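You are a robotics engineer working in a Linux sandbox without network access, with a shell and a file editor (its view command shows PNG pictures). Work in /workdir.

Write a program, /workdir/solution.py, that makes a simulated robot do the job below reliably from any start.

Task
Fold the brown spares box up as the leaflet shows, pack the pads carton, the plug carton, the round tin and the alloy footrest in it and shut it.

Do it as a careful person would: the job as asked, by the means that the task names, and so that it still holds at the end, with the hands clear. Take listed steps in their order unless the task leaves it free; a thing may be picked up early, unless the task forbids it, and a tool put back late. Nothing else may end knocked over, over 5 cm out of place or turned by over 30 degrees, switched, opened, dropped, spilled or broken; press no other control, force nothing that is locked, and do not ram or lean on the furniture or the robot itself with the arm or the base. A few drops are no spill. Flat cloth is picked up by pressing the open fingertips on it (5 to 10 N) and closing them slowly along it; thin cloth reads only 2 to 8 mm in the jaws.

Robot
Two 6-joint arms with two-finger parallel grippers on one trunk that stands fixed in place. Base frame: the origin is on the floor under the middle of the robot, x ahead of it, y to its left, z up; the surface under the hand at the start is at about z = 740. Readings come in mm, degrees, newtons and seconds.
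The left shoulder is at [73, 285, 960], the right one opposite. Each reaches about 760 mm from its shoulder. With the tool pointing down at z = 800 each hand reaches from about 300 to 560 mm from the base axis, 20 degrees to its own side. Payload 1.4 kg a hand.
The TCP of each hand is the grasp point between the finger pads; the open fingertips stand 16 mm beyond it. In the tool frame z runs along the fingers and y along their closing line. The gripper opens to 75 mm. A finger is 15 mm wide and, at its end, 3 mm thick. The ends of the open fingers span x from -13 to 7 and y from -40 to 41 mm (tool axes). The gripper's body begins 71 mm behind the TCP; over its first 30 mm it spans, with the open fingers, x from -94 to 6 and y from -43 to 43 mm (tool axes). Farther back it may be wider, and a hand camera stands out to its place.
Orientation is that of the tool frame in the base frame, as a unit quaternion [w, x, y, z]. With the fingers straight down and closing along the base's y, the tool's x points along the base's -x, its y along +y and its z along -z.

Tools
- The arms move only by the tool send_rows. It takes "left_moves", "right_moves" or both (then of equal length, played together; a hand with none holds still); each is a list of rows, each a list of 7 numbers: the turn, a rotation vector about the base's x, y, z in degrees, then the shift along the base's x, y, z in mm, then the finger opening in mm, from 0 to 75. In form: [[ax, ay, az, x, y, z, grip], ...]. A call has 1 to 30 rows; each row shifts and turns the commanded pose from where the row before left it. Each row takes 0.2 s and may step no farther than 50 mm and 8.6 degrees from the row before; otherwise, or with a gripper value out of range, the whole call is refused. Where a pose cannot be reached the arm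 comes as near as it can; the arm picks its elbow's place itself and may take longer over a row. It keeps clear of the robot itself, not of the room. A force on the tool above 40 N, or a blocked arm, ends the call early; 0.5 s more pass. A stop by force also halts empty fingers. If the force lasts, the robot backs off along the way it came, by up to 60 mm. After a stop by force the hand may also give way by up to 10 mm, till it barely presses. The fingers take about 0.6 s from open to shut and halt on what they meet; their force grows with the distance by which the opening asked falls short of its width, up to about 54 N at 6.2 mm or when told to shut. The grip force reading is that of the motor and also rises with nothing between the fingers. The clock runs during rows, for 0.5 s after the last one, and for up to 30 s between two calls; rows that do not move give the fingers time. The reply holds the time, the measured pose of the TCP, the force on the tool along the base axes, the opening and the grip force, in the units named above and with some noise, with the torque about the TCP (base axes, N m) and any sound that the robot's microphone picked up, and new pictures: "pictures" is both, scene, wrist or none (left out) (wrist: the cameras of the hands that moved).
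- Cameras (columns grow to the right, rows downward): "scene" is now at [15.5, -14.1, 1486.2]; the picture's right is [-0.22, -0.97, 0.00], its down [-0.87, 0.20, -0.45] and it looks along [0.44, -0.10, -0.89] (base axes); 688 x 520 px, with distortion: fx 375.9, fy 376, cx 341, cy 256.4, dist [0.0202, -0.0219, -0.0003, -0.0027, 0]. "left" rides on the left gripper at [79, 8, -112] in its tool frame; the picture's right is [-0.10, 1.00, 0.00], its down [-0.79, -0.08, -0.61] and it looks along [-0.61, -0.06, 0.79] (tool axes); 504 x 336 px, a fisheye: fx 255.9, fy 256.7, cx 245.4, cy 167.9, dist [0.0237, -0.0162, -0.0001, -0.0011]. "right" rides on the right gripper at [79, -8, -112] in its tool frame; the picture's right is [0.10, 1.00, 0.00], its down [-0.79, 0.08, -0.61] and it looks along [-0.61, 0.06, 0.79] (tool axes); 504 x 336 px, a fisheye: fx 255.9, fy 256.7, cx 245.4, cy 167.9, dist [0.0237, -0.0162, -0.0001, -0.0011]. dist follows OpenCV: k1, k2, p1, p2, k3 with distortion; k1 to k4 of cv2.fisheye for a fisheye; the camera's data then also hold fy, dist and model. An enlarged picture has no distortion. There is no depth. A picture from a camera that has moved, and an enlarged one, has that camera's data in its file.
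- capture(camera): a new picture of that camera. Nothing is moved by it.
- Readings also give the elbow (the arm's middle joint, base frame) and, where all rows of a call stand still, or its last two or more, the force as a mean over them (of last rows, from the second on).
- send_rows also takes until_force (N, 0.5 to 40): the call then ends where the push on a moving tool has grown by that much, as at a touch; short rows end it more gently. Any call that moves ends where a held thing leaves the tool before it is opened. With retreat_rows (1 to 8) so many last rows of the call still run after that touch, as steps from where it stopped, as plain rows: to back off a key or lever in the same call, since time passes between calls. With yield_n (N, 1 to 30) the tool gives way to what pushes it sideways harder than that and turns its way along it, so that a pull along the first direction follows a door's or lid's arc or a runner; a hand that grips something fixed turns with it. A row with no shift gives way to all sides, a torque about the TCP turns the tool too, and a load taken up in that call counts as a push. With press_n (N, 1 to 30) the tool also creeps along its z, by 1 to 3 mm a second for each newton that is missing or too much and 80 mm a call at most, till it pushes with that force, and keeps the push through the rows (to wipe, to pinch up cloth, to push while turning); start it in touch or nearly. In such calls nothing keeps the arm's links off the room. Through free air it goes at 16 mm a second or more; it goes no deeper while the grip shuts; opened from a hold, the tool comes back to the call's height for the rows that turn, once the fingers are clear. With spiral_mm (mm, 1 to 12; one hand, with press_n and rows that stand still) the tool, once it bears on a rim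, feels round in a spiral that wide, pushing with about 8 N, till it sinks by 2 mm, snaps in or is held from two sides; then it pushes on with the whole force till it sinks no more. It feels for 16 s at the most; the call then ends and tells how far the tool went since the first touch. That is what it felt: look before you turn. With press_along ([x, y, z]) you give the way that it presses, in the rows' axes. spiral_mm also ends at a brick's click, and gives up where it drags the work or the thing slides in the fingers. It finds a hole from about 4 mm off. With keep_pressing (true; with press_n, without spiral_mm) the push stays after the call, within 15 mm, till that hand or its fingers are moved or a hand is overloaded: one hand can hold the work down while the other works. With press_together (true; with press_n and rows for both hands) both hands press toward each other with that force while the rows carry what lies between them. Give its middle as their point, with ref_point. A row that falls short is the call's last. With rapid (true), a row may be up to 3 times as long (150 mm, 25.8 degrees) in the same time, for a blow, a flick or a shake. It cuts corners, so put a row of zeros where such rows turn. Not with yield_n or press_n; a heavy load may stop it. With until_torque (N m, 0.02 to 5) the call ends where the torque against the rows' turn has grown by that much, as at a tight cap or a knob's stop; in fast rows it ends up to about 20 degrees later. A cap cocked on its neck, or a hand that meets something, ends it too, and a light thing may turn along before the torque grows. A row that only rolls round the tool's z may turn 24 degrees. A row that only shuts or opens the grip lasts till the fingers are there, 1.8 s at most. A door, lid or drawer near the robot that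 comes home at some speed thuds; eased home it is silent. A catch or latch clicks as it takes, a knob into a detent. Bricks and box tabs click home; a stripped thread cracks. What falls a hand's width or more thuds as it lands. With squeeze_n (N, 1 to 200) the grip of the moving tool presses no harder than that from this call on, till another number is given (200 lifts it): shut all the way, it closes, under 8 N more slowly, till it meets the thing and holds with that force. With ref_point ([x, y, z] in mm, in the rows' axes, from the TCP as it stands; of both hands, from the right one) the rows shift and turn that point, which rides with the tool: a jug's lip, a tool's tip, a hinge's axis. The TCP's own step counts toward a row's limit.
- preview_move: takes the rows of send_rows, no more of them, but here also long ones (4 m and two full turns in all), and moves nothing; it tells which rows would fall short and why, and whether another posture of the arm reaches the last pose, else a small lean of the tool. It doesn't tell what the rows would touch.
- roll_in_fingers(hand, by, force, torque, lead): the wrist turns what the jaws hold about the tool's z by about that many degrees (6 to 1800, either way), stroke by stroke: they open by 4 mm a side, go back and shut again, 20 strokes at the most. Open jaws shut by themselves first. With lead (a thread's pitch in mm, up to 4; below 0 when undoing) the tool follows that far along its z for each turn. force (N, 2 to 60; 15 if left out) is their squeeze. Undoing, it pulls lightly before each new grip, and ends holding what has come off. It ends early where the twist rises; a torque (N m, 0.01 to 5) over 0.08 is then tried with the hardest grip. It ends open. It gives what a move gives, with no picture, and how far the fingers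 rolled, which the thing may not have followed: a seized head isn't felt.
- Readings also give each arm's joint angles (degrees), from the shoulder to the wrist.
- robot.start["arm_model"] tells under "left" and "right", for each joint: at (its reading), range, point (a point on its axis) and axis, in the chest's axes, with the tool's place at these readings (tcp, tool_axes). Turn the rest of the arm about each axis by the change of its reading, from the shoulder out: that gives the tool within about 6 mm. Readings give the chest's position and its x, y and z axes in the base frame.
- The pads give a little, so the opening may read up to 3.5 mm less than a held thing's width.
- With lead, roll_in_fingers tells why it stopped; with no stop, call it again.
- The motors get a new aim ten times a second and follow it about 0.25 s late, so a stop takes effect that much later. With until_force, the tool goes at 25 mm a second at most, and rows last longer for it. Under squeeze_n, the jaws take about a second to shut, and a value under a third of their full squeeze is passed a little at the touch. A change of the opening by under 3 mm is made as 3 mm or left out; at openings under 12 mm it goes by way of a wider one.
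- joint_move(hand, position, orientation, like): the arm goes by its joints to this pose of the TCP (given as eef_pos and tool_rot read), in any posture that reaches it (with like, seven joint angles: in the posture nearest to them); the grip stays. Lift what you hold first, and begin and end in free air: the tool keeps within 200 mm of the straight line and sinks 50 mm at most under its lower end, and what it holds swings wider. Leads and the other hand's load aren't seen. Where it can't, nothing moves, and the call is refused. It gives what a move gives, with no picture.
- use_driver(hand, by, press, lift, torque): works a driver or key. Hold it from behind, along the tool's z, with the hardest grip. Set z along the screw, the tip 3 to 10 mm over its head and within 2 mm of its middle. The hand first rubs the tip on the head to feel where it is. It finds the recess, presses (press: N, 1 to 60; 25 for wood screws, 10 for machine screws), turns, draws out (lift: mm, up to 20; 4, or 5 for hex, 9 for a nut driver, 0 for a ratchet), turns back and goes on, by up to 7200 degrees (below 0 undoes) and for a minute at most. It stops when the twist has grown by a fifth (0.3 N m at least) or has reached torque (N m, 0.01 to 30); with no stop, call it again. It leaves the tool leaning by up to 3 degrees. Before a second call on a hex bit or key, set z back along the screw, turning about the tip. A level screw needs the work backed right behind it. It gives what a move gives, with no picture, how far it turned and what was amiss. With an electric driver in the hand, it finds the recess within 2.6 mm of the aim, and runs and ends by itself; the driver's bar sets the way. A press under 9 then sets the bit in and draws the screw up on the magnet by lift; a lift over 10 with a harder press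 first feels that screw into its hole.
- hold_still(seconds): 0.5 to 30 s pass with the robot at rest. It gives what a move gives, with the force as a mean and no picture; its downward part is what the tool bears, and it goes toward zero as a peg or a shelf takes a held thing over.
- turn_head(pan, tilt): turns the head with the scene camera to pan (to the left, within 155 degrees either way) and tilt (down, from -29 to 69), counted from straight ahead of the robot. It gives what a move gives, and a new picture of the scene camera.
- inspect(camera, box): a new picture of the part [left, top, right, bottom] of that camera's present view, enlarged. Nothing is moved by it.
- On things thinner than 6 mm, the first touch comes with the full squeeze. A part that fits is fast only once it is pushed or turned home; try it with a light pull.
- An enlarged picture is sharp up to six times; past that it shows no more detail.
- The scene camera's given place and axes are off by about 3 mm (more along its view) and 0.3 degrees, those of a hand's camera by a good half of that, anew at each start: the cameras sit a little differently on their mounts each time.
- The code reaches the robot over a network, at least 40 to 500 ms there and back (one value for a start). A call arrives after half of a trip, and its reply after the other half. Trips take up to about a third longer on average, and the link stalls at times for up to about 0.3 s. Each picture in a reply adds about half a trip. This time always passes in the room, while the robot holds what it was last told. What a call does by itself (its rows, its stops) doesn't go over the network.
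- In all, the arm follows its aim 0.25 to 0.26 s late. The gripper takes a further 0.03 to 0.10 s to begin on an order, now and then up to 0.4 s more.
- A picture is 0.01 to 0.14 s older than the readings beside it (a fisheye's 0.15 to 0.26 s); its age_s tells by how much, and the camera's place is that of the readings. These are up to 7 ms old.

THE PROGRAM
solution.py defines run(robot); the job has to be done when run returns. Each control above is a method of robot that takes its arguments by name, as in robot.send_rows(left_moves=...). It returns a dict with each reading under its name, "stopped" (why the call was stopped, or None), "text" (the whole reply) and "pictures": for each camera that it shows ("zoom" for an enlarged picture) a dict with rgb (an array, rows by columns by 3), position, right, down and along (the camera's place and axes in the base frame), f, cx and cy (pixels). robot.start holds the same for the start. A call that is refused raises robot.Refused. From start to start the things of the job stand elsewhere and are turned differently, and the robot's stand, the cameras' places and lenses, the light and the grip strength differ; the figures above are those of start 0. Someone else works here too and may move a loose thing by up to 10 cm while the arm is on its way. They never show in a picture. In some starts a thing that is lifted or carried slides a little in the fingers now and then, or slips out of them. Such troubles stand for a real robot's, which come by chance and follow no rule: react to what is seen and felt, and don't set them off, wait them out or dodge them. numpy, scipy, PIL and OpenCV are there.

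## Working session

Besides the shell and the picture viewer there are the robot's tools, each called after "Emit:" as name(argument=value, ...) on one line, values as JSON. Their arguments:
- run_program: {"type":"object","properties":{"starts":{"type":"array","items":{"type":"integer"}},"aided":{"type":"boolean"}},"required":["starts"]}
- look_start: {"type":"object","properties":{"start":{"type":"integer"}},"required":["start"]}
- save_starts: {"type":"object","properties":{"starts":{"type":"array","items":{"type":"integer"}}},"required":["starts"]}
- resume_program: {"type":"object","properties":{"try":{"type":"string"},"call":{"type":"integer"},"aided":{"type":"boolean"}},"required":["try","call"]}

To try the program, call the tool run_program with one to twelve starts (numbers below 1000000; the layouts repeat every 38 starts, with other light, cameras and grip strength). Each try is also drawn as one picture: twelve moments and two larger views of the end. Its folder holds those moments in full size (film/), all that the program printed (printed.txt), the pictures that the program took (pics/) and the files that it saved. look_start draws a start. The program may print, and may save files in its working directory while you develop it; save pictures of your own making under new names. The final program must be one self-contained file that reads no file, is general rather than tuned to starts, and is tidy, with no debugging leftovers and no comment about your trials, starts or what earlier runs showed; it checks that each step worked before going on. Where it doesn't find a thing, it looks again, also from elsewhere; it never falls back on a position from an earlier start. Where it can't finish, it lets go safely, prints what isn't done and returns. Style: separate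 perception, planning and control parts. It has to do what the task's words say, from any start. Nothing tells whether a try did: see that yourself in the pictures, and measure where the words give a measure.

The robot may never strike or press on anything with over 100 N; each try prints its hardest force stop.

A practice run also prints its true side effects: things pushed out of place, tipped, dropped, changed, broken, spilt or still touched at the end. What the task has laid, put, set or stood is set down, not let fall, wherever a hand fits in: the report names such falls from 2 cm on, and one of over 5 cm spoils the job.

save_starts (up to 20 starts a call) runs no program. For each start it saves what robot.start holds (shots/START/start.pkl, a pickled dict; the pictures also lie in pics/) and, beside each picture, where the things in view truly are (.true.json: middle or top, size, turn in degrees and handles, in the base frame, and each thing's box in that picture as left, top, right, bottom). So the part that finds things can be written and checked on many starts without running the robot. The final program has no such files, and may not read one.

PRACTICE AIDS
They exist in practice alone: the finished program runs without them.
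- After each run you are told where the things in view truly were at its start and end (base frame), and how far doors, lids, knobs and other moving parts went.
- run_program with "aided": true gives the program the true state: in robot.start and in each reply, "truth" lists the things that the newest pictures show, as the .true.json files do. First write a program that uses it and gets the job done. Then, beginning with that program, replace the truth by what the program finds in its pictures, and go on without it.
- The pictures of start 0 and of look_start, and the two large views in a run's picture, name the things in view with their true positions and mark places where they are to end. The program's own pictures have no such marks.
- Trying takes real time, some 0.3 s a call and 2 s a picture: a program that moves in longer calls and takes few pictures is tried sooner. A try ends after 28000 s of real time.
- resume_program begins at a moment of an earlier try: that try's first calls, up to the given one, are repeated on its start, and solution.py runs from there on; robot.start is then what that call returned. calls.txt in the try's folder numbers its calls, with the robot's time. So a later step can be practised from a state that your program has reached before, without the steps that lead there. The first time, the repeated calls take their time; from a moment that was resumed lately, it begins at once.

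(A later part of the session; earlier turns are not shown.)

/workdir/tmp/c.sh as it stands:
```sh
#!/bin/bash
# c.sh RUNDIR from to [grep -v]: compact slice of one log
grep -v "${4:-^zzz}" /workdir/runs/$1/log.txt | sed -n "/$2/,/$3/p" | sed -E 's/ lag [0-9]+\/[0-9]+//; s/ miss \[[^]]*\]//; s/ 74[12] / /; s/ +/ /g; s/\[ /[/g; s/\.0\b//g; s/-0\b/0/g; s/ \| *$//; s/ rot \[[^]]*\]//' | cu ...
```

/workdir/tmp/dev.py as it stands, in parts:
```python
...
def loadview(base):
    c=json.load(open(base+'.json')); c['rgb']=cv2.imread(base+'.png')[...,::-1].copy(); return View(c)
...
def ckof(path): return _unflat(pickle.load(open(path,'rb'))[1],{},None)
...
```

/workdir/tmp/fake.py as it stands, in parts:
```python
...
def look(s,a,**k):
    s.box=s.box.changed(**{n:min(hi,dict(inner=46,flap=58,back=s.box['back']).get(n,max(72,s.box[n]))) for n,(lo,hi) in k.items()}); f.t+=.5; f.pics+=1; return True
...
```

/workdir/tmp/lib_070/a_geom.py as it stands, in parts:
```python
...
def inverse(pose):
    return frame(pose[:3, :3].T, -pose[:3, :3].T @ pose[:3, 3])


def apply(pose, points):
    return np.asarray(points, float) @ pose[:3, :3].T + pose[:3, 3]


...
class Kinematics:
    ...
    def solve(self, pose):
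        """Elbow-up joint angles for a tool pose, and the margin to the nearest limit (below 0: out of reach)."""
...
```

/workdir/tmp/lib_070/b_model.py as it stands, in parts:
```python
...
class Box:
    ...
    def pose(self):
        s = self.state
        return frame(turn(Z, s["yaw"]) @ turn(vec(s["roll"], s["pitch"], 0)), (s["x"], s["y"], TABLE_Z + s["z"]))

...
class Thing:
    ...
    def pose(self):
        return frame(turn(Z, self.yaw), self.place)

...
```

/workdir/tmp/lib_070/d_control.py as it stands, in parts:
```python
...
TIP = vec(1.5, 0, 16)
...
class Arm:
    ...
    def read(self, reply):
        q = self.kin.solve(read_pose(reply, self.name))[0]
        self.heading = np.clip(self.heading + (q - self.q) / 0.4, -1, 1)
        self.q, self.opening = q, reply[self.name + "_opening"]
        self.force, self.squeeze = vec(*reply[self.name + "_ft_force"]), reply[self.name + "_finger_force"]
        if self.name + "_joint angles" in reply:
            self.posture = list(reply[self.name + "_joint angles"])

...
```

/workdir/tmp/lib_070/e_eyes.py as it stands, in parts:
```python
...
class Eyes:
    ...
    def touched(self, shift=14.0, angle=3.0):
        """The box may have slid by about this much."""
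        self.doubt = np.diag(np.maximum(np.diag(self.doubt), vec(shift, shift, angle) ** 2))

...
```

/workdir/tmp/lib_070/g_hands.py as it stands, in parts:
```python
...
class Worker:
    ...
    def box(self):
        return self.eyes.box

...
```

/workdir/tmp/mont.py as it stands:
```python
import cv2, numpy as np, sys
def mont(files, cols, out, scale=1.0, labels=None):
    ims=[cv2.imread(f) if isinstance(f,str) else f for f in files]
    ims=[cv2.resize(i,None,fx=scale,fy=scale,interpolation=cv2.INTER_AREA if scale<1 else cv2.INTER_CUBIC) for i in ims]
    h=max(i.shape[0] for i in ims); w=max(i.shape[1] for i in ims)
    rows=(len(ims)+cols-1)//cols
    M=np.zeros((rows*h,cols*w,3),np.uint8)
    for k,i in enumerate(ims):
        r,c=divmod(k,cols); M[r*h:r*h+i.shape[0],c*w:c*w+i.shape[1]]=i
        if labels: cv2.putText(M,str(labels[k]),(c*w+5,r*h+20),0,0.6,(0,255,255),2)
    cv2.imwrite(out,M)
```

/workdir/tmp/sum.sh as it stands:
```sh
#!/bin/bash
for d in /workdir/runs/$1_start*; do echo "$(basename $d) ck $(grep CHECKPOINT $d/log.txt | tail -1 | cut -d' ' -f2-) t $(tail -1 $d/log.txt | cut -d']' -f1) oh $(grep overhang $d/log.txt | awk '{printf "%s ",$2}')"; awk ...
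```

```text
truly, at the start (base frame, mm): brown spares box middle [415.0, 91.0, 741.0], turned -2.0 degrees; pads carton middle [313.0, -242.0, 750.0], turned 144.0 degrees; brown spares box inside top [415.0, 92.0, 743.0], turned -2.0 degrees; plug carton middle [372.0, -407.0, 750.0], turned 125.0 degrees; round tin middle [613.0, -305.0, 750.0], turned -178.0 degrees; alloy footrest middle [423.0, -274.0, 750.0], turned 144.0 degrees; brown spares box left front ear middle [294.0, -19.0, 741.0], turned to -0.0 degrees (shut 90.0, open 0.0); brown spares box left side middle [297.0, 94.0, 741.0], turned to 0.0 degrees (shut 90.0, open 0.0); brown spares box wall top middle [411.0, -52.0, 741.0], turned to -0.0 degrees (shut 90.0, open 0.0); brown spares box front wall middle [412.0, -23.0, 741.0], turned to -0.0 degrees (shut 90.0, open 0.0); brown spares box inner wall middle [410.0, -82.0, 741.0], turned to -0.0 degrees (shut 90.0, open 0.0); brown spares box left back ear middle [300.0, 206.0, 741.0], turned to 0.0 degrees (shut 90.0, open 0.0); brown spares box right front ear middle [530.0, -25.0, 741.0], turned to -0.0 degrees (shut 90.0, open 0.0); brown spares box back wall middle [418.0, 204.0, 741.0], turned to -0.0 degrees (shut 90.0, open 0.0); brown spares box right side middle [533.0, 87.0, 741.0], turned to 0.0 degrees (shut 90.0, open 0.0); brown spares box left lid wing middle [313.0, 318.0, 741.0], turned to 0.0 degrees (shut 90.0, open 0.0)
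truly, at the end (base frame, mm): brown spares box middle [384.0, -80.0, 741.0], turned -6.0 degrees; pads carton middle [388.0, -43.0, 753.0], turned -97.0 degrees; brown spares box inside top [384.0, -78.0, 743.0], turned -6.0 degrees; plug carton middle [436.0, -78.0, 753.0], turned -96.0 degrees; round tin middle [379.0, -119.0, 753.0], turned -171.0 degrees; alloy footrest middle [331.0, -71.0, 753.0], turned -97.0 degrees; brown spares box wall top middle [375.0, -163.0, 795.0], turned to 84.8 degrees (shut 90.0, open 0.0); brown spares box front wall middle [375.0, -166.0, 768.0], turned to 89.5 degrees (shut 90.0, open 0.0); brown spares box inner wall middle [375.0, -159.0, 769.0], turned to 94.4 degrees (shut 90.0, open 0.0); brown spares box lid flap middle [376.0, -155.0, 767.0], turned to 85.8 degrees (shut 90.0, open 0.0)
truly, parts that move: brown spares box left front ear turns from 90 (shut) to 0 (open) degrees: -0 at the start, -17 to 164.9 on the way, 89.6 at the end; brown spares box left side turns from 90 (shut) to 0 (open) degrees: 0 at the start, 0 to 144.9 on the way, 89.6 at the end; brown spares box wall top turns from 90 (shut) to 0 (open) degrees: -0 at the start, -0.5 to 86 on the way, 84.8 at the end; brown spares box front wall turns from 90 (shut) to 0 (open) degrees: -0 at the start, -0.7 to 90.6 on the way, 89.5 at the end; brown spares box inner wall turns from 90 (shut) to 0 (open) degrees: -0 at the start, -0 to 125.2 on the way, 94.4 at the end; brown spares box left back ear turns from 90 (shut) to 0 (open) degrees: 0 at the start, -17.1 to 172.1 on the way, 89.5 at the end; brown spares box right front ear turns from 90 (shut) to 0 (open) degrees: -0 at the start, -26.4 to 164.4 on the way, 89.6 at the end; brown spares box back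 wall turns from 90 (shut) to 0 (open) degrees: -0 at the start, -1.5 to 90.6 on the way, 88 at the end

start 130: the program ran to its end; ended at 1754 s after 680 calls; force stops 4, the hardest at 40 N; side effects: none; picture: runs/070_start130/film.png
truly, at the start (base frame, mm): brown spares box middle [469.0, 212.0, 741.0], turned 5.0 degrees; pads carton middle [285.0, -79.0, 750.0], turned -34.0 degrees; brown spares box inside top [469.0, 214.0, 743.0], turned 5.0 degrees; plug carton middle [634.0, -196.0, 750.0], turned -10.0 degrees; round tin middle [455.0, -282.0, 750.0], turned 109.0 degrees; alloy footrest middle [468.0, -126.0, 750.0], turned 28.0 degrees; brown spares box left front ear middle [362.0, 89.0, 741.0], turned to -0.0 degrees (shut 90.0, open 0.0); brown spares box left side middle [352.0, 201.0, 741.0], turned to 0.0 degrees (shut 90.0, open 0.0); brown spares box front wall middle [480.0, 99.0, 741.0], turned to -0.0 degrees (shut 90.0, open 0.0); brown spares box left back ear middle [341.0, 313.0, 741.0], turned to 0.0 degrees (shut 90.0, open 0.0); brown spares box wall top middle [483.0, 69.0, 741.0], turned to -0.0 degrees (shut 90.0, open 0.0); brown spares box inner wall middle [485.0, 40.0, 741.0], turned to -0.0 degrees (shut 90.0, open 0.0); brown spares box back wall middle [458.0, 325.0, 741.0], turned to -0.0 degrees (shut 90.0, open 0.0); brown spares box left lid wing middle [341.0, 426.0, 741.0], turned to 0.0 degrees (shut 90.0, open 0.0); brown spares box right front ear middle [597.0, 111.0, 741.0], turned to -0.0 degrees (shut 90.0, open 0.0); brown spares box right side middle [587.0, 223.0, 741.0], turned to 0.0 degrees (shut 90.0, open 0.0)
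truly, at the end (base frame, mm): brown spares box middle [392.0, -80.0, 741.0], turned -7.0 degrees; pads carton middle [395.0, -46.0, 753.0], turned -98.0 degrees; brown spares box inside top [392.0, -78.0, 743.0], turned -7.0 degrees; plug carton middle [444.0, -81.0, 753.0], turned -97.0 degrees; alloy footrest middle [336.0, -69.0, 753.0], turned 83.0 degrees; brown spares box wall top middle [382.0, -163.0, 795.0], turned to 88.2 degrees (shut 90.0, open 0.0); brown spares box front wall middle [382.0, -166.0, 768.0], turned to 89.5 degrees (shut 90.0, open 0.0); brown spares box inner wall middle [382.0, -159.0, 769.0], turned to 91.1 degrees (shut 90.0, open 0.0); brown spares box lid flap middle [383.0, -155.0, 766.0], turned to 86.8 degrees (shut 90.0, open 0.0)
truly, parts that move: brown spares box left front ear turns from 90 (shut) to 0 (open) degrees: -0 at the start, -17.2 to 164.6 on the way, 89.6 at the end; brown spares box left side turns from 90 (shut) to 0 (open) degrees: 0 at the start, 0 to 144.9 on the way, 89.5 at the end; brown spares box front wall turns from 90 (shut) to 0 (open) degrees: -0 at the start, -0.4 to 90.6 on the way, 89.5 at the end; brown spares box left back ear turns from 90 (shut) to 0 (open) degrees: 0 at the start, -17.3 to 172.1 on the way, 89.6 at the end; brown spares box wall top turns from 90 (shut) to 0 (open) degrees: -0 at the start, -0.7 to 90.5 on the way, 88.2 at the end; brown spares box inner wall turns from 90 (shut) to 0 (open) degrees: -0 at the start, -0 to 123.3 on the way, 91.1 at the end; brown spares box back wall turns from 90 (shut) to 0 (open) degrees: -0 at the start, -1 to 90.5 on the way, 89.1 at the end; brown spares box left lid wing turns from 90 (shut) to 0 (open) degrees: 0 at the start,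 0 to 170.9 on the way, 92.1 at the end
Trouble: the right arm was stopped on its way

start 132: the program ran to its end; ended at 1860 s after 677 calls; force stops 2, the hardest at 40 N; side effects: none; picture: runs/070_start132/film.png
truly, at the start (base frame, mm): brown spares box middle [476.0, 362.0, 741.0], turned -23.0 degrees; pads carton middle [342.0, 64.0, 750.0], turned -126.0 degrees; brown spares box inside top [476.0, 364.0, 743.0], turned -23.0 degrees; plug carton middle [466.0, 32.0, 750.0], turned 133.0 degrees; round tin middle [312.0, -128.0, 750.0], turned 110.0 degrees; alloy footrest middle [500.0, -83.0, 750.0], turned -22.0 degrees; brown spares box left front ear middle [323.0, 305.0, 741.0], turned to -0.0 degrees (shut 90.0, open 0.0); brown spares box wall top middle [419.0, 231.0, 741.0], turned to -0.0 degrees (shut 90.0, open 0.0); brown spares box inner wall middle [407.0, 204.0, 741.0], turned to -0.0 degrees (shut 90.0, open 0.0); brown spares box front wall middle [431.0, 258.0, 741.0], turned to -0.0 degrees (shut 90.0, open 0.0); brown spares box left side middle [367.0, 409.0, 741.0], turned to 0.0 degrees (shut 90.0, open 0.0); brown spares box left back ear middle [412.0, 512.0, 741.0], turned to 0.0 degrees (shut 90.0, open 0.0); brown spares box right front ear middle [540.0, 212.0, 741.0], turned to -0.0 degrees (shut 90.0, open 0.0); brown spares box back wall middle [520.0, 466.0, 741.0], turned to -0.0 degrees (shut 90.0, open 0.0); brown spares box right side middle [584.0, 315.0, 741.0], turned to 0.0 degrees (shut 90.0, open 0.0)
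truly, at the end (base frame, mm): brown spares box middle [376.0, -91.0, 741.0], turned -1.0 degrees; pads carton middle [374.0, -57.0, 753.0], turned 88.0 degrees; brown spares box inside top [376.0, -89.0, 743.0], turned -1.0 degrees; round tin middle [371.0, -131.0, 753.0], turned -162.0 degrees; brown spares box wall top middle [375.0, -174.0, 795.0], turned to 86.2 degrees (shut 90.0, open 0.0); brown spares box front wall middle [375.0, -177.0, 768.0], turned to 89.5 degrees (shut 90.0, open 0.0); brown spares box inner wall middle [375.0, -170.0, 769.0], turned to 93.0 degrees (shut 90.0, open 0.0); brown spares box lid flap middle [375.0, -166.0, 770.0], turned to 86.7 degrees (shut 90.0, open 0.0)
truly, parts that move: brown spares box left front ear turns from 90 (shut) to 0 (open) degrees: -0 at the start, -17.5 to 164.7 on the way, 89.6 at the end; brown spares box wall top turns from 90 (shut) to 0 (open) degrees: -0 at the start, -1.2 to 88.4 on the way, 86.2 at the end; brown spares box inner wall turns from 90 (shut) to 0 (open) degrees: -0 at the start, -0 to 126.6 on the way, 93 at the end; brown spares box front wall turns from 90 (shut) to 0 (open) degrees: -0 at the start, -0.9 to 90.6 on the way, 89.5 at the end; brown spares box left side turns from 90 (shut) to 0 (open) degrees: 0 at the start, 0 to 144.9 on the way, 89.6 at the end; brown spares box left back ear turns from 90 (shut) to 0 (open) degrees: 0 at the start, -17.6 to 172 on the way, 91.2 at the end; brown spares box right front ear turns from 90 (shut) to 0 (open) degrees: -0 at the start, -26.1 to 161.1 on the way, 89.6 at the end; brown spares box back wall turns from 90 (shut) to 0 (open) degrees: -0 at the start, -1.6 to 90.6 on the way, 87.8 at the end
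```

```bash
cd /workdir; tmp/sum.sh 070; tmp/c.sh 070_start127 "STEP pack the pads" "zzzzz" | cut -c1-180 | head -90
```

```text
070_start114 ck 17 602 t [1400.0 oh 0.0 0.0 0.0 
070_start116 ck 17 596 t [1469.4 oh 0.0 0.6 0.0 
070_start118 ck 17 718 t [1749.9 oh 0.0 0.6 0.0 
      2      [raise the back wall] TROUBLE the back wall does not stay up
070_start120 ck 17 646 t [1723.1 oh 0.0 0.0 0.0 
      1      [fold the lid's flap] OUT OF REACH ['row 12 (row 12: joint 4 at its end (1 is at the shoulder); short by 11.0 mm and 2.0 degr
      1      [fold the lid's flap] REFUSED it found no way there; nothing moved
      1      [fold the lid's flap] TROUBLE the right arm was stopped on its way
070_start121 ck 17 592 t [1435.5 oh 0.0 0.0 0.0 
070_start122 ck 17 619 t [1511.3 oh 0.0 2.2 0.0 
070_start124 ck 17 640 t [1671.0 oh 0.0 0.0 0.0 
070_start127 ck 15 605 t [2960.9 oh 0.0 
      1      [fold the lid's near] OUT OF REACH ["row 6 (row 6: the arm would meet the robot's body; short by 7.0 mm and 1.0 degrees)"]
      1      [fold the lid's near] REFUSED it found no way there; nothing moved
      1      [fold the lid's near] OUT OF REACH ["row 3 (row 3: the arm would meet the robot's body; short by 2.0 mm and 0.0 degrees)"]
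      1      [fold the lid's near] OUT OF REACH ["row 6 (row 6: the arm would meet the robot's body; short by 5.0 mm and 1.0 degrees)"]
      6      [pack the alloy footrest] TROUBLE the alloy footrest is not in the box
      1      [pack the alloy footrest] GAVE UP pack the alloy footrest
070_start129 ck 17 662 t [1611.6 oh 0.0 0.0 0.0 
070_start130 ck 17 680 t [1751.5 oh 0.0 0.0 0.0 
      1      [fold the lid's far] OUT OF REACH ['row 15 (row 15: the arm would meet the other arm; short by 44.0 mm and 3.0 degrees)']
      1      [fold the lid's far] TROUBLE the right arm was stopped on its way
      1      [fold the lid's far] OUT OF REACH ['row 6 (row 6: the arm would meet the other arm; short by 27.0 mm and 0.0 degrees)']
      1      [fold the lid's far] REFUSED it found no way there; nothing moved
070_start132 ck 17 677 t [1857.3 oh 0.0 0.0 0.0 
070_start142 ck 17 674 t [1642.8 oh 0.0 0.0 0.0 
      1      [fold the near side] OUT OF REACH ["row 5 (row 5: the arm would meet the robot's body; short by 3.0 mm and 1.0 degrees)"]
STEP pack the pads carton 1285.5
 look r True #540 n 55 sup 0.86 chi 2 box 389 -87 5.1 (392 -91 5) 
transfer pads carton [280. -302.] 90 grasp [0. 0. 0.] 2 70 to [383. -51.] 275
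 find pads carton 0.77 [281. -304.] -90
[1297.8] down r g 69.9 gF 0 tip [-1 2 3] off [-1 2 -2] F [0 1 3]
[1301.4] got r g 48 gF 17 tip [-1 3 2] off [-1 3 -3] F [1 2 3] | pads(277 -305 750 -90 0) 
[1312.7] set r g 48 gF 16 tip [2 -2 1] off [2 -2 -3] F [-1 -1 2] | pads(386 -50 754 95 1) 
[1316.5] off
 find pads carton 0.84 [380. -53.] 95
pack pads carton off 3.6 [-6. 34. 3.]
CHECKPOINT 13 550
STEP pack the plug carton 1317.9
 look r True #552 n 56 sup 0.77 chi 15 box 386 -69 5 (392 -91 5) 
transfer plug carton [284. -402.] 90 grasp [0. 0. 0.] 2 48 to [438. -63.] 95
 find plug carton 0.80 [285. -404.] 90
[1332.9] down r g 48 gF 0 tip [0 2 3] off [0 2 -2] F [1 0 2]
[1336.5] got r g 25.5 gF 17 tip [-1 2 3] off [-1 2 -2] F [-1 1 4]
[1343.8] set r g 25.5 gF 17 tip [2 2 4] off [2 2 0] F [1 0 1] | plug(438 -63 756 94 0) 
[1347.4] off | plug(438 -63 753 94 0) 
 find plug carton 0.82 [433. -62.] 95
pack plug carton off 4.6 [48. 3. 3.]
CHECKPOINT 14 561
STEP pack the round tin 1348.8
 look r True #563 n 54 sup 0.83 chi 1 box 386 -69 5.3 (392 -91 5) 
pack round tin off None [-46. -358. 0.]
transfer round tin [374. -430.] 45 grasp [0. 0. 0.] 2 70 to [280. -304.] 90
 find round tin 0.56 [375. -429.] 0
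[1361.5] down r g 69.9 gF 0 tip [-2 -1 5] off [-2 0 0] F [-2 -1 4]
[1364.9] got r g 48.9 gF 16 tip [-2 0 5] off [-2 0 0] F [-3 0 3]
[1369.6] set r g 48.9 gF 16 tip [0 1 5] off [0 1 1] F [-2 -1 7] | tin(279 -304 750 140 0) 
[1374.4] off
 find round tin 0.62 [277. -304.] 0
 look r True #574 n 51 sup 0.80 chi 0 box 385 -70 5.3 (392 -91 5) 
pack round tin off None [-129. -224. 0.]
transfer round tin [277. -304.] 405 grasp [0. 0. 0.] 2 70 to [280. -304.] 90
 find round tin 0.58 [280. -305.] 0
[1386.4] down r g 69.9 gF 0 tip [-2 1 3] off [-2 1 -2] F [-1 1 3]
[1389.8] got r g 48.6 gF 17 tip [-3 1 3] off [-3 1 -2] F [-3 1 4]
[1394.4] set r g 48.6 gF 16 tip [-1 0 3] off [0 0 -1] F [0 -1 5] | tin(280 -302 750 -175 0) 
[1398.8] off
 find round tin 0.65 [278. -304.] 0
 look r True #585 n 52 sup 0.81 chi 0 box 385 -70 5.1 (392 -91 5) 
pack round tin off None [-127. -223. 0.]
transfer round tin [278. -304.] 405 grasp [0. 0. 0.] 2 70 to [280. -304.] 90
 find round tin 0.55 [281. -305.] 0
[1410.3] down r g 69.9 gF 0 tip [-1 0 3] off [-1 0 -2] F [0 1 2]
[1414.1] got r g 48.9 gF 16 tip [-2 -1 3] off [-2 -1 -2] F [1 1 3]
[1418.7] set r g 48.9 gF 16 tip [-1 1 3] off [-1 1 -1] F [1 0 5] | tin(278 -303 750 -130 0) 
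[1422.8] off
 find round tin 0.67 [276. -304.] 0
 look r True #596 n 52 sup 0.83 chi 0 box 385 -70 5.2 (392 -91 5) 
transfer round tin [276. -304.] 420 grasp [0. -12. 0.] 0 70 to [344. -116.] 95
 find round tin 0.60 [280. -303.] 0
[1435.6] down r g 69.9 gF 0 tip [-1 0 4] off [-3 0 -1] F [-2 -1 3]
[1439.1] got r g 48.9 gF 16 tip [-1 1 3] off [-3 1 -2] F [-1 0 4]
[1444.7] set r g 48.9 gF 16 tip [1 1 2] off [0 1 -2] F [0 -1 3] | tin(344 -117 754 -94 1) 
[1448.7] off | (386 -93 4 0) pads(382 -52 753 94 0) plug(434 -66 753 93 0) tin(340 -118 753 -95 0) 
 find round tin 0.67 [338. -116.] 0
pack round tin off 6 [-51. -41. 3.]
CHECKPOINT 15 605
STEP pack the alloy footrest 1450.1
 look r True #607 n 57 sup 0.89 chi 2 box 380 -71 4 (386 -93 4) 
pack alloy footrest off None [-54. -228. 0.]
transfer alloy footrest [342. -302.] 87 grasp [0. 0. 0.] 2 42 to [280. -304.] 270
 find alloy footrest 0.62 [343. -302.] -92
[1458.8] down r g 42 gF 0 tip [-2 1 3] off [-2 1 -2] F [0 0 4]
[1462.7] got r g 20.1 gF 16 tip [-2 1 3] off [-2 1 -2] F [0 0 4]
[1472.9] set r g 20.1 gF 16 tip [1 0 3] off [1 0 -1] F [-1 1 5] | rest(282 -302 750 90 0) 
[1476.6] off
 find alloy footrest 0.64 [278. -308.] 92
 look r True #619 n 54 sup 0.84 chi 1 box 380 -71 4.3 (386 -93 4) 
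pack alloy footrest off None [-119. -229. 0.]
transfer alloy footrest [278. -308.] 452 grasp [0. 0. 0.] 2 42 to [280. -304.] 270
 find alloy footrest 0.60 [282. -302.] 92
[1494.3] down r g 41.7 gF 0 tip [-1 1 4] off [-1 1 -1] F [0 -1 3]
[1497.8] got r g 20.1 gF 17 tip [-2 2 3] off [-2 2 -2] F [0 0 3] | rest(279 -303 750 91 0) 
[1508.2] set r g 20.1 gF 16 tip [2 0 3] off [2 0 -1] F [0 1 5] | rest(282 -301 750 -90 0) 
[1511.8] off
 find alloy footrest 0.63 [278. -306.] -91
 look r True #631 n 56 sup 0.88 chi 0 box 380 -71 4 (386 -93 4) 
pack alloy footrest off None [-117. -228. 0.]
transfer alloy footrest [278. -306.] 449 grasp [0. 0. 0.] 2 42 to [280. -304.] 270
 find alloy footrest 0.61 [283. -301.] -88
[1527.7] down r g 42.3 gF 0 tip [-2 2 2] off [-1 2 -3] F [0 -1 3]
[1531.3] got r g 20.1 gF 16 tip [-2 2 2] off [-2 2 -3] F [1 0 3]
[1541.6] set r g 20.1 gF 16 tip [2 -1 2] off [2 -1 -2] F [1 0 4] | rest(281 -303 750 89 1) 
[1545.2] off
 find alloy footrest 0.62 [278. -308.] 91
 look r True #643 n 56 sup 0.88 chi 0 box 380 -71 4.2 (386 -93 4) 
pack alloy footrest off None [-118. -229. 0.]
```

```bash
cd /workdir; grep -A4 TROUBLE runs/070_start127/log.txt | cut -c1-150 | head -24; for d in runs/070_start*; do echo "$(basename $d) first $(date -u -r $d/ck_1_*.pkl +%T) last $(date -u -r $d/log.txt +%T) $(sed -n '/STEP raise the back/,/STEP shut/p' $d/log.txt | grep 'look [rH]' | tail -5 | sed -E 's/.*n ([0-9]+) sup ([0-9.]+) chi ([0-9]+) box ([-0-9]+) ([-0-9]+) [-0-9.]+ \(([-0-9]+) ([-0-9]+).*/\1 \2 \3 \4 \5 \6 \7/' | awk '{printf "n%d s%s c%d (%d,%d) | ",$1,$2,$3,$4-$6,$5-$7}')"; done; ls -la --time-style=full-iso runs/070_start114/film.png runs/070_start132/film.png runs/070_start127/film.png; ls runs/070_start127/pics | grep "right.png" | sed -n 18,34p | tr '\n' ' '
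```

```text
TROUBLE the alloy footrest is not in the box
   look HEAD True #694 n 260 sup 0.82 chi 1 box 385 -89 3.8 (386 -93 4) 
   look r True #696 n 50 sup 0.78 chi 0 box 383 -89 4.0 (386 -93 4) 
pack alloy footrest off None [-120. -211.    0.]
transfer alloy footrest [ 278. -308.] 451 grasp [0. 0. 0.] 2 42.0 to [ 280. -304.] 270
--
TROUBLE the alloy footrest is not in the box
   look HEAD True #783 n 259 sup 0.82 chi 0 box 385 -89 3.9 (386 -93 4) 
   look r True #785 n 50 sup 0.77 chi 0 box 383 -89 3.8 (386 -93 4) 
pack alloy footrest off None [-120. -208.    0.]
transfer alloy footrest [ 278. -304.] 448 grasp [0. 0. 0.] 2 42.0 to [ 280. -304.] 270
--
TROUBLE the alloy footrest is not in the box
   look HEAD True #872 n 258 sup 0.81 chi 1 box 385 -89 3.9 (386 -93 4) 
   look r True #874 n 50 sup 0.79 chi 0 box 383 -88 3.9 (386 -93 4) 
pack alloy footrest off None [-119. -208.    0.]
transfer alloy footrest [ 279. -304.] 452 grasp [0. 0. 0.] 2 42.0 to [ 280. -304.] 270
--
TROUBLE the alloy footrest is not in the box
   look HEAD True #961 n 256 sup 0.81 chi 0 box 385 -89 3.9 (386 -93 4) 
   look r True #963 n 50 sup 0.78 chi 0 box 383 -89 3.9 (386 -93 4) 
pack alloy footrest off None [-118. -206.    0.]
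transfer alloy footrest [ 280. -303.] 451 grasp [0. 0. 0.] 2 42.0 to [ 280. -304.] 270
--
070_start114 first 04:33:07 last 05:18:42 n50 s0.79 c0 (2,1) | n58 s0.89 c1 (1,4) | n55 s0.83 c1 (2,4) | n56 s0.86 c0 (1,4) | n46 s0.71 c0 (1,4) | 
070_start116 first 04:32:24 last 05:22:15 n215 s0.71 c8 (0,3) | n54 s0.86 c1 (-3,4) | n56 s0.89 c1 (-6,4) | n51 s0.80 c0 (-4,4) | n57 s0.90 c1 (-4,5) | 
070_start118 first 04:33:10 last 05:28:31 n266 s0.83 c3 (1,2) | n51 s0.80 c0 (0,2) | n46 s0.73 c0 (0,3) | n50 s0.79 c0 (0,3) | n47 s0.75 c0 (-1,3) | 
070_start120 first 04:32:26 last 05:28:49 n271 s0.84 c10 (3,4) | n48 s0.74 c0 (3,4) | n53 s0.83 c0 (2,4) | n54 s0.86 c0 (1,4) | n52 s0.84 c0 (1,3) | 
070_start121 first 04:33:51 last 05:19:33 n273 s0.85 c6 (8,-1) | n55 s0.87 c3 (7,-2) | n56 s0.89 c2 (6,-1) | n56 s0.88 c2 (6,-2) | n52 s0.83 c0 (7,-3) | 
070_start122 first 04:34:10 last 05:22:28 n276 s0.87 c9 (-1,1) | n50 s0.78 c1 (-6,2) | n52 s0.81 c1 (-8,2) | n50 s0.79 c1 (-8,3) | n49 s0.78 c1 (-7,3) | 
070_start124 first 04:33:10 last 05:25:30 n285 s0.87 c6 (4,5) | n52 s0.81 c0 (2,5) | n57 s0.90 c1 (1,5) | n57 s0.89 c0 (2,4) | n50 s0.78 c0 (2,5) | 
070_start127 first 04:33:48 last 06:03:22 n57 s0.90 c0 (-5,3) | n55 s0.86 c1 (-5,4) | n54 s0.86 c0 (-5,5) | n46 s0.73 c0 (-5,5) | n46 s0.73 c0 (-5,5) | 
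070_start129 first 04:33:47 last 05:25:11 n52 s0.83 c1 (0,2) | n47 s0.63 c1 (0,2) | n281 s0.86 c1 (2,-1) | n49 s0.75 c1 (1,-1) | n52 s0.83 c2 (0,0) | 
070_start130 first 04:32:25 last 05:30:15 n281 s0.87 c6 (-6,-1) | n55 s0.86 c0 (-6,-1) | n49 s0.79 c1 (-7,-1) | n53 s0.84 c2 (-7,-1) | n53 s0.83 c1 (-8,0) | 
070_start132 first 04:33:15 last 05:29:55 n252 s0.79 c4 (5,9) | n52 s0.81 c3 (6,9) | n56 s0.89 c2 (5,8) | n50 s0.79 c2 (5,8) | n57 s0.90 c1 (5,8) | 
070_start142 first 04:32:20 last 05:27:00 n224 s0.79 c5 (7,4) | n51 s0.80 c1 (6,4) | n50 s0.81 c2 (5,4) | n49 s0.78 c0 (5,3) | n50 s0.81 c0 (6,4) | 
-rw-r--r-- 1 agent agent 1305684 1970-01-01 00:00:00.000000000 +0000 runs/070_start114/film.png
-rw-r--r-- 1 agent agent 1364492 1970-01-01 00:00:00.000000000 +0000 runs/070_start127/film.png
-rw-r--r-- 1 agent agent 1301129 1970-01-01 00:00:00.000000000 +0000 runs/070_start132/film.png
1013_right.png 1022_right.png 1029_right.png 1031_right.png 1039_right.png 1041_right.png 1043_right.png 1051_right.png 1053_right.png 1055_right.png 1063_right.png 1065_right.png 1067_right.png 1076_right.png 1078_right.png 1080_right.png 1088_right.png 
```

```bash
cd /workdir; tmp/c.sh 070_start118 "STEP raise the back" "STEP pack" | cut -c1-170; echo; tmp/c.sh 070_start120 "STEP fold the lid's flap" "TROUBLE" | cut -c1-170; echo;  tmp/c.sh 070_start130 "STEP fold the lid's far" "STEP fold the lid's near" | cut -c1-150 | grep -B4 -A8 "OUT OF" | head -50
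```

```text
STEP raise the back wall 1418.8
[1426.8] hold r g 0 gF 41 tip [-22 -20 3] off [-2 0 0] F [-4 -5 17]
 look l True #570 n 114 sup 0.88 chi 5 box 398 -83 -9.3 (398 -82 -10) flap 62(57)
[1436.5] got flap l g 2.1 gF 53 tip [2 312 21] off [2 0 0] F [-1 0 3]
[1440.4] lifted l g 2.1 gF 53 tip [0 196 200] off [0 -3 4] F [-7 7 -4] | (398 -80 -10 0) flap=55 lid=12 back=48 
[1445.4] let go | flap=58 back=15 
 look l True #576 n 93 sup 0.91 chi 7 box 398 -78 -10.1 (398 -79 -10) back 15(15)
[1450.7] upright l g 0 gF 0 tip [460 267 749] off [0 0 0] F [-10 -5 4] | (399 -78 -10 0) lid=0 STOP row 3 (left hand): F 40 N
[1458.9] back
 look HEAD True #586 n 277 sup 0.86 chi 7 box 399 -78 -9.9 (398 -79 -10) back 15(15)
TROUBLE the back wall does not stay up
 look HEAD True #588 n 284 sup 0.88 chi 7 box 399 -78 -9.9 (398 -79 -10) 
[1478] drag [[-13, -7, 0]] | (399 -77 761 -10 13) back=13 
[1479.7] drag [[-5, 0, 0]] | (394 -83 761 -10 13) 
[1482.2] dragged | (394 -85 -10 0) 
 look l True #595 n 143 sup 0.91 chi 2 box 394 -86 -9.7 (394 -85 -10) 
[1490.9] hold r g 0 gF 40 tip [-23 -17 3] off [-3 3 0] F [-4 -5 19]
 look l True #600 n 178 sup 0.94 chi 6 box 393 -88 -9.3 (394 -85 -10) flap 60(57)
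[1499.6] got flap l g 2.1 gF 53 tip [-4 304 65] off [-4 1 -5] F [-1 2 1]
[1502.6] lifted l g 2.1 gF 53 tip [-10 202 197] off [-10 2 0] F [-6 8 -4] | (392 -81 -8 0) flap=56 lid=8 back=50 
[1507.6] let go | (395 -79 -10 0) flap=58 back=17 
 look l True #606 n 95 sup 0.90 chi 10 box 393 -78 -9.8 (395 -79 -10) back 16(17)
[1512.8] upright l g 0 gF 0 tip [451 279 747] off [0 0 0] F [-4 -1 2] | lid=0 STOP row 3 (left hand): F 40 N
[1521.1] back
 look HEAD True #616 n 282 sup 0.87 chi 10 box 396 -78 -9.2 (396 -79 -9) back 17(17)
TROUBLE the back wall does not stay up
 look HEAD True #618 n 281 sup 0.87 chi 10 box 396 -78 -9.2 (396 -79 -9) 
[1540.3] drag [[-8, -5, 0]] | (394 -78 763 -9 14) back=14 
[1542] drag [[-5, -3, 0]] | (392 -80 763 -9 14) 
[1543.8] drag [[1, 2, 0]] | (389 -84 763 -9 14) 
[1546.3] dragged | (388 -86 -9 0) 
 look l True #626 n 135 sup 0.89 chi 3 box 386 -88 -9.2 (388 -86 -9) 
[1554.8] hold r g 0 gF 40 tip [-22 -17 3] off [-2 3 0] F [-1 -4 18]
[1562.8] upright l g 0 gF 40 tip [390 -33 893] off [-5 -5 4] F [-7 5 1] | lid=19 flap=48 
[1569.8] back | lid=4 
 look HEAD True #639 n 266 sup 0.83 chi 3 box 389 -83 -8.8 (388 -85 -9) back 36(15)
CHECKPOINT 12 639
STEP pack the pads carton 1576

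STEP fold the lid's flap up 929.1
OUT OF REACH ['row 12 (row 12: joint 4 at its end (1 is at the shoulder); short by 11 mm and 2 degrees)']
REFUSED it found no way there; nothing moved
TROUBLE the right arm was stopped on its way

[1246.5] pinch l g 2.1 gF 59 tip [1 0 -2] off [5 0 -4] F [0 -1 13] | (395 -80 0 0) far_wing=91 
[1250.9] bent 58 l g 3.6 gF 58 tip [-3 -3 -3] off [2 -3 -5] F [8 -3 14] | (381 -82 743 -3 1) far_wing=142 
[1257.5] far_wing | (372 -80 -3 0) far_wing=76 
 look l True #474 n 134 sup 0.94 chi 5 box 366 -82 -2.5 (372 -80 -3) far_wing 71(76)
OUT OF REACH ['row 15 (row 15: the arm would meet the other arm; short by 44 mm and 3 degrees)']
TROUBLE the right arm was stopped on its way
OUT OF REACH ['row 6 (row 6: the arm would meet the other arm; short by 27 mm and 0 degrees)']
REFUSED it found no way there; nothing moved
 look HEAD True #486 n 309 sup 0.92 chi 5 box 366 -82 -2.8 (372 -80 -3) 
[1294.8] hold r g 0 gF 44 tip [-31 142 0] off [-6 4 -3] F [-2 -6 24]
[1297.9] over l g 0 gF 42 tip [-38 -1 23] off [-11 -1 -1] F [-6 1 3] | far_wing=148 far_back=94 
[1300.4] pressed l g 0 gF 43 tip [-48 0 5] off [-18 0 -14] F [8 -2 21] | far_wing=172 
[1306.9] far_wing | far_wing=98 far_back=95 
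 look l True #498 n 153 sup 0.94 chi 1 box 364 -83 -2.9 (371 -81 -3) far_wing 95(98)
CHECKPOINT 10 498
```

```bash
cd /workdir; cat > tmp/t7.py <<'EOF'
exec(open('/workdir/tmp/dev.py').read())
LAST={}; log=lambda *a:None
import copy
def pics(run):
    return sorted(glob.glob(f'runs/{run}/pics/*_right.png'), key=lambda f:int(os.path.basename(f).split('_')[0]))
def setarm(job,base):
    v=loadview(base); arm=job.right
    arm.q=arm.kin.solve(v.given@inverse(arm.mount))[0]; arm.opening=75.; arm.goal_q=arm.q
    def wrist(a): v.pose=a.pose@a.mount; return v
    job.eyes.wrist=wrist
    return apply(inverse(job.box.pose)@arm.pose,TIP)
run=sys.argv[1]
ck=glob.glob(f'runs/{run}/ck_13_*.pkl')[0]
j0=ckof(ck); ck12=int(glob.glob(f'runs/{run}/ck_12_*.pkl')[0].split('_')[-1][:-4])
out=[]
for f in pics(run)[-14:] if '127' not in run else [f for f in pics(run) if ck12<int(os.path.basename(f).split('_')[0])<ck12+110]:
    job=ckof(ck); tip=setarm(job,f[:-4])
    if abs(tip[0])>25 or abs(tip[1])>60 or tip[2]>100: continue
    s=f'{os.path.basename(f)[:4]} tip {tip.round()}'
    for slid in (5,2.9):
        job=ckof(ck); setarm(job,f[:-4]); b=job.box; job.eyes.touched(slid,1.5); ok=job.eyes.look(job.right)
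        s+=' | %g: %s n%d s%.2f d(%.0f,%.0f)'%(slid,ok,job.eyes.fit.count,job.eyes.fit.support,job.box['x']-b['x'],job.box['y']-b['y'])
    out.append(s)
print(run,'\n  '.join(['']+out))
EOF
for s in 127 114 118 122 129 132; do python3 tmp/t7.py 070_start$s > /tmp/t7_$s.txt 2>&1 & done; wait; cat /tmp/t7_*.txt
```

```text
070_start114 
  579_ tip [-3. 35. 66.] | 5: True n46 s0.77 d(-2,0) | 2.9: True n45 s0.75 d(-1,0)
  581_ tip [ 3.  8. 90.] | 5: True n59 s0.91 d(-2,2) | 2.9: True n59 s0.92 d(-2,0)
  592_ tip [-4. 17. 87.] | 5: True n54 s0.83 d(-2,0) | 2.9: True n53 s0.80 d(-2,0)
  604_ tip [-2. 14. 90.] | 5: True n50 s0.77 d(-3,0) | 2.9: True n55 s0.85 d(-2,0)
  613_ tip [ -6. -41.  70.] | 5: True n52 s0.75 d(-2,-2) | 2.9: True n54 s0.77 d(-2,-1)
  615_ tip [-3. 18. 91.] | 5: True n51 s0.78 d(-3,1) | 2.9: True n55 s0.83 d(-2,0)
070_start118 
  413_ tip [-14.  23.  97.] | 5: False n21 s0.30 d(0,0) | 2.9: False n11 s0.15 d(0,0)
  697_ tip [ 4. 13. 91.] | 5: True n56 s0.88 d(1,-0) | 2.9: True n52 s0.81 d(1,-0)
  706_ tip [-0. 30. 71.] | 5: True n42 s0.71 d(-0,0) | 2.9: True n49 s0.82 d(0,-0)
  708_ tip [ 2.  5. 88.] | 5: True n53 s0.84 d(1,-1) | 2.9: True n55 s0.89 d(1,-0)
  719_ tip [-1.  7. 90.] | 5: True n46 s0.73 d(-0,0) | 2.9: True n52 s0.81 d(-0,0)
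  728_ tip [ -3. -43.  71.] | 5: True n56 s0.82 d(-2,-5) | 2.9: True n55 s0.85 d(-1,-4)
  731_ tip [ 1.  9. 91.] | 5: True n45 s0.71 d(0,0) | 2.9: True n49 s0.77 d(0,-0)
070_start122 
  413_ tip [-2. 27. 93.] | 5: False n22 s0.34 d(0,0) | 2.9: False n16 s0.23 d(0,0)
  596_ tip [ 8. 16. 92.] | 5: True n55 s0.86 d(0,0) | 2.9: True n49 s0.77 d(0,-0)
  605_ tip [-0. 32. 68.] | 5: False n40 s0.67 d(0,0) | 2.9: True n41 s0.71 d(0,-0)
  607_ tip [ 4.  7. 92.] | 5: True n49 s0.78 d(0,0) | 2.9: True n54 s0.86 d(0,-0)
  618_ tip [ 0.  9. 88.] | 5: True n49 s0.79 d(-0,1) | 2.9: True n50 s0.79 d(-0,0)
  628_ tip [ -4. -39.  69.] | 5: True n58 s0.84 d(-1,-4) | 2.9: True n61 s0.90 d(-0,-4)
  630_ tip [ 1. 12. 91.] | 5: True n50 s0.79 d(-0,0) | 2.9: True n49 s0.79 d(-0,0)
070_start127 
  595_ tip [ 1. 14. 90.] | 5: True n50 s0.78 d(-1,1) | 2.9: True n57 s0.88 d(-0,-0)
  605_ tip [-3. 35. 68.] | 5: True n79 s0.88 d(-1,-6) | 2.9: True n79 s0.88 d(-1,-6)
  607_ tip [-1.  7. 87.] | 5: True n53 s0.80 d(-1,2) | 2.9: True n58 s0.94 d(-1,-0)
  618_ tip [-3. 28. 89.] | 5: True n55 s0.85 d(-2,0) | 2.9: True n51 s0.81 d(-1,-0)
  630_ tip [-3. 30. 93.] | 5: True n51 s0.77 d(-1,-2) | 2.9: True n58 s0.88 d(-1,-2)
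  641_ tip [-4. 30. 91.] | 5: True n54 s0.82 d(-1,-2) | 2.9: True n57 s0.86 d(-1,-2)
070_start129 
  636_ tip [ 1. 19. 88.] | 5: True n48 s0.75 d(-0,0) | 2.9: True n51 s0.80 d(-0,0)
  645_ tip [-3. 33. 66.] | 5: True n47 s0.80 d(-1,1) | 2.9: True n45 s0.76 d(-1,0)
  647_ tip [ 4.  8. 88.] | 5: True n52 s0.84 d(-1,0) | 2.9: True n54 s0.86 d(-1,0)
  658_ tip [-2. 13. 89.] | 5: True n56 s0.88 d(-2,0) | 2.9: True n57 s0.90 d(-1,0)
  663_ tip [-3. 15. 91.] | 5: True n47 s0.73 d(-0,-1) | 2.9: True n51 s0.78 d(-0,0)
  672_ tip [ -2. -43.  69.] | 5: True n51 s0.76 d(-2,-3) | 2.9: True n48 s0.72 d(-2,-3)
  674_ tip [ 1. 10. 90.] | 5: True n51 s0.82 d(-1,0) | 2.9: True n53 s0.84 d(-1,0)
070_start132 
  427_ tip [ 1. 28. 92.] | 5: False n19 s0.28 d(0,0) | 2.9: False n18 s0.27 d(0,0)
  658_ tip [-1. 18. 89.] | 5: True n56 s0.88 d(0,0) | 2.9: True n49 s0.78 d(0,-0)
  667_ tip [-4. 33. 67.] | 5: True n50 s0.85 d(-0,0) | 2.9: True n41 s0.71 d(-0,0)
  669_ tip [ 2.  5. 87.] | 5: True n52 s0.85 d(-0,0) | 2.9: True n51 s0.82 d(-0,0)
  680_ tip [-2. 10. 88.] | 5: True n54 s0.86 d(-1,0) | 2.9: True n54 s0.87 d(-1,0)
  690_ tip [ -4. -43.  69.] | 5: True n53 s0.83 d(-1,-2) | 2.9: True n56 s0.88 d(-0,-2)
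  692_ tip [-3.  9. 91.] | 5: True n54 s0.86 d(-1,-1) | 2.9: True n56 s0.89 d(-1,0)
```

```bash
cd /workdir; for d in runs/070_start*; do echo "$(basename $d): levers $(awk '/^STEP/{if(n)printf "%d ",n; n=0} / (lever|bent) /{n++}' $d/log.txt) eased $(grep -c eased $d/log.txt) palms $(grep -c 'palm [0-9]*/' $d/log.txt) click $(grep -c click $d/log.txt) restarts $(grep -c 'restart at' $d/log.txt) weak $(grep -c weak $d/log.txt) reopened $(grep -c reopened $d/log.txt) inner $(sed -n '/STEP work/,/STEP fold the far/p' $d/log.txt | grep -o 'inner=[0-9]*' | tail -1) stops: $(grep STOP $d/log.txt | sed -E 's/^\[[0-9.]+\] *([a-z_]+).*STOP row [0-9]+ \(([lr])[a-z ]*\): (.{0,8}).*/\1\/\2\/\3/' | tr '\n' ' ')"; done; grep -h "pack .* off" runs/070_start1[1234][^7]/log.txt | awk '{print $2,$3,$5}' | sort | awk '{k=$1" "$2; a[k]=a[k]" "$3} END{for(k in a)print k,a[k]}'
```

```text
070_start114: levers 3 3 4 3 4 3  eased 1 palms 7 click 1 restarts 1 weak 2 reopened 0 inner inner=44 stops: pressed/l/F 40 N set/r/the held 
070_start116: levers 3 7 4 3 4 3  eased 1 palms 4 click 1 restarts 1 weak 0 reopened 0 inner inner=47 stops: 
070_start118: levers 4 5 4 4 7 4  eased 3 palms 6 click 1 restarts 1 weak 4 reopened 0 inner inner=45 stops: set/r/F 40 N hem/r/blocked  shut/l/F 40 N upright/l/F 40 N upright/l/F 40 N 
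070_start120: levers 3 5 4 3 6 7  eased 2 palms 7 click 1 restarts 0 weak 5 reopened 0 inner inner=42 stops: lever/l/F 40 N shut/l/F 40 N 
070_start121: levers 3 5 3 4 4 3  eased 1 palms 4 click 1 restarts 3 weak 0 reopened 0 inner inner=49 stops: snug/l/F 40 N 
070_start122: levers 3 8 4 3 4 3  eased 1 palms 4 click 1 restarts 0 weak 4 reopened 0 inner inner=47 stops: lever/l/F 40 N 
070_start124: levers 3 5 4 3 5 3  eased 1 palms 7 click 1 restarts 2 weak 1 reopened 0 inner inner=44 stops: drag/l/F 40 N 
070_start127: levers 4 7 4 3 5 3  eased 2 palms 7 click 1 restarts 2 weak 1 reopened 0 inner inner=42 stops: lever/l/F 40 N 
070_start129: levers 6 5 5 3 5 6  eased 1 palms 4 click 1 restarts 0 weak 6 reopened 0 inner inner=48 stops: shut/l/F 40 N snug/l/F 40 N shut/l/F 40 N shut/l/F 40 N 
070_start130: levers 6 8 4 3 4 7  eased 1 palms 7 click 1 restarts 1 weak 5 reopened 0 inner inner=49 stops: off/r/F 40 N shut/l/F 40 N shut/l/F 40 N pressed/l/F 40 N 
070_start132: levers 3 6 4 4 8 3  eased 1 palms 4 click 1 restarts 1 weak 6 reopened 0 inner inner=47 stops: shut/l/F 40 N 
070_start142: levers 3 4 4 3 5 5  eased 1 palms 7 click 1 restarts 0 weak 2 reopened 0 inner inner=48 stops: set/r/the held set/r/the held shut/l/F 40 N snug/l/F 40 N 
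pads carton  1.1 1.2 1.5 1.9 2.2 2.4 2.8 3.2 3.5 4.1 4.5
plug carton  1.0 1.2 1.4 1.9 2.6 3.2 3.8 353.5 4.8 5.5 6.1 7.1 None
alloy footrest  1.4 1.7 2.1 2.3 3.2 3.3 3.4 3.7 3.9 4.3 7.2 7.7 8.8 None
round tin  2.1 2.1 2.2 2.2 2.7 2.7 3.5 3.8 3.9 4.6 6.3
```

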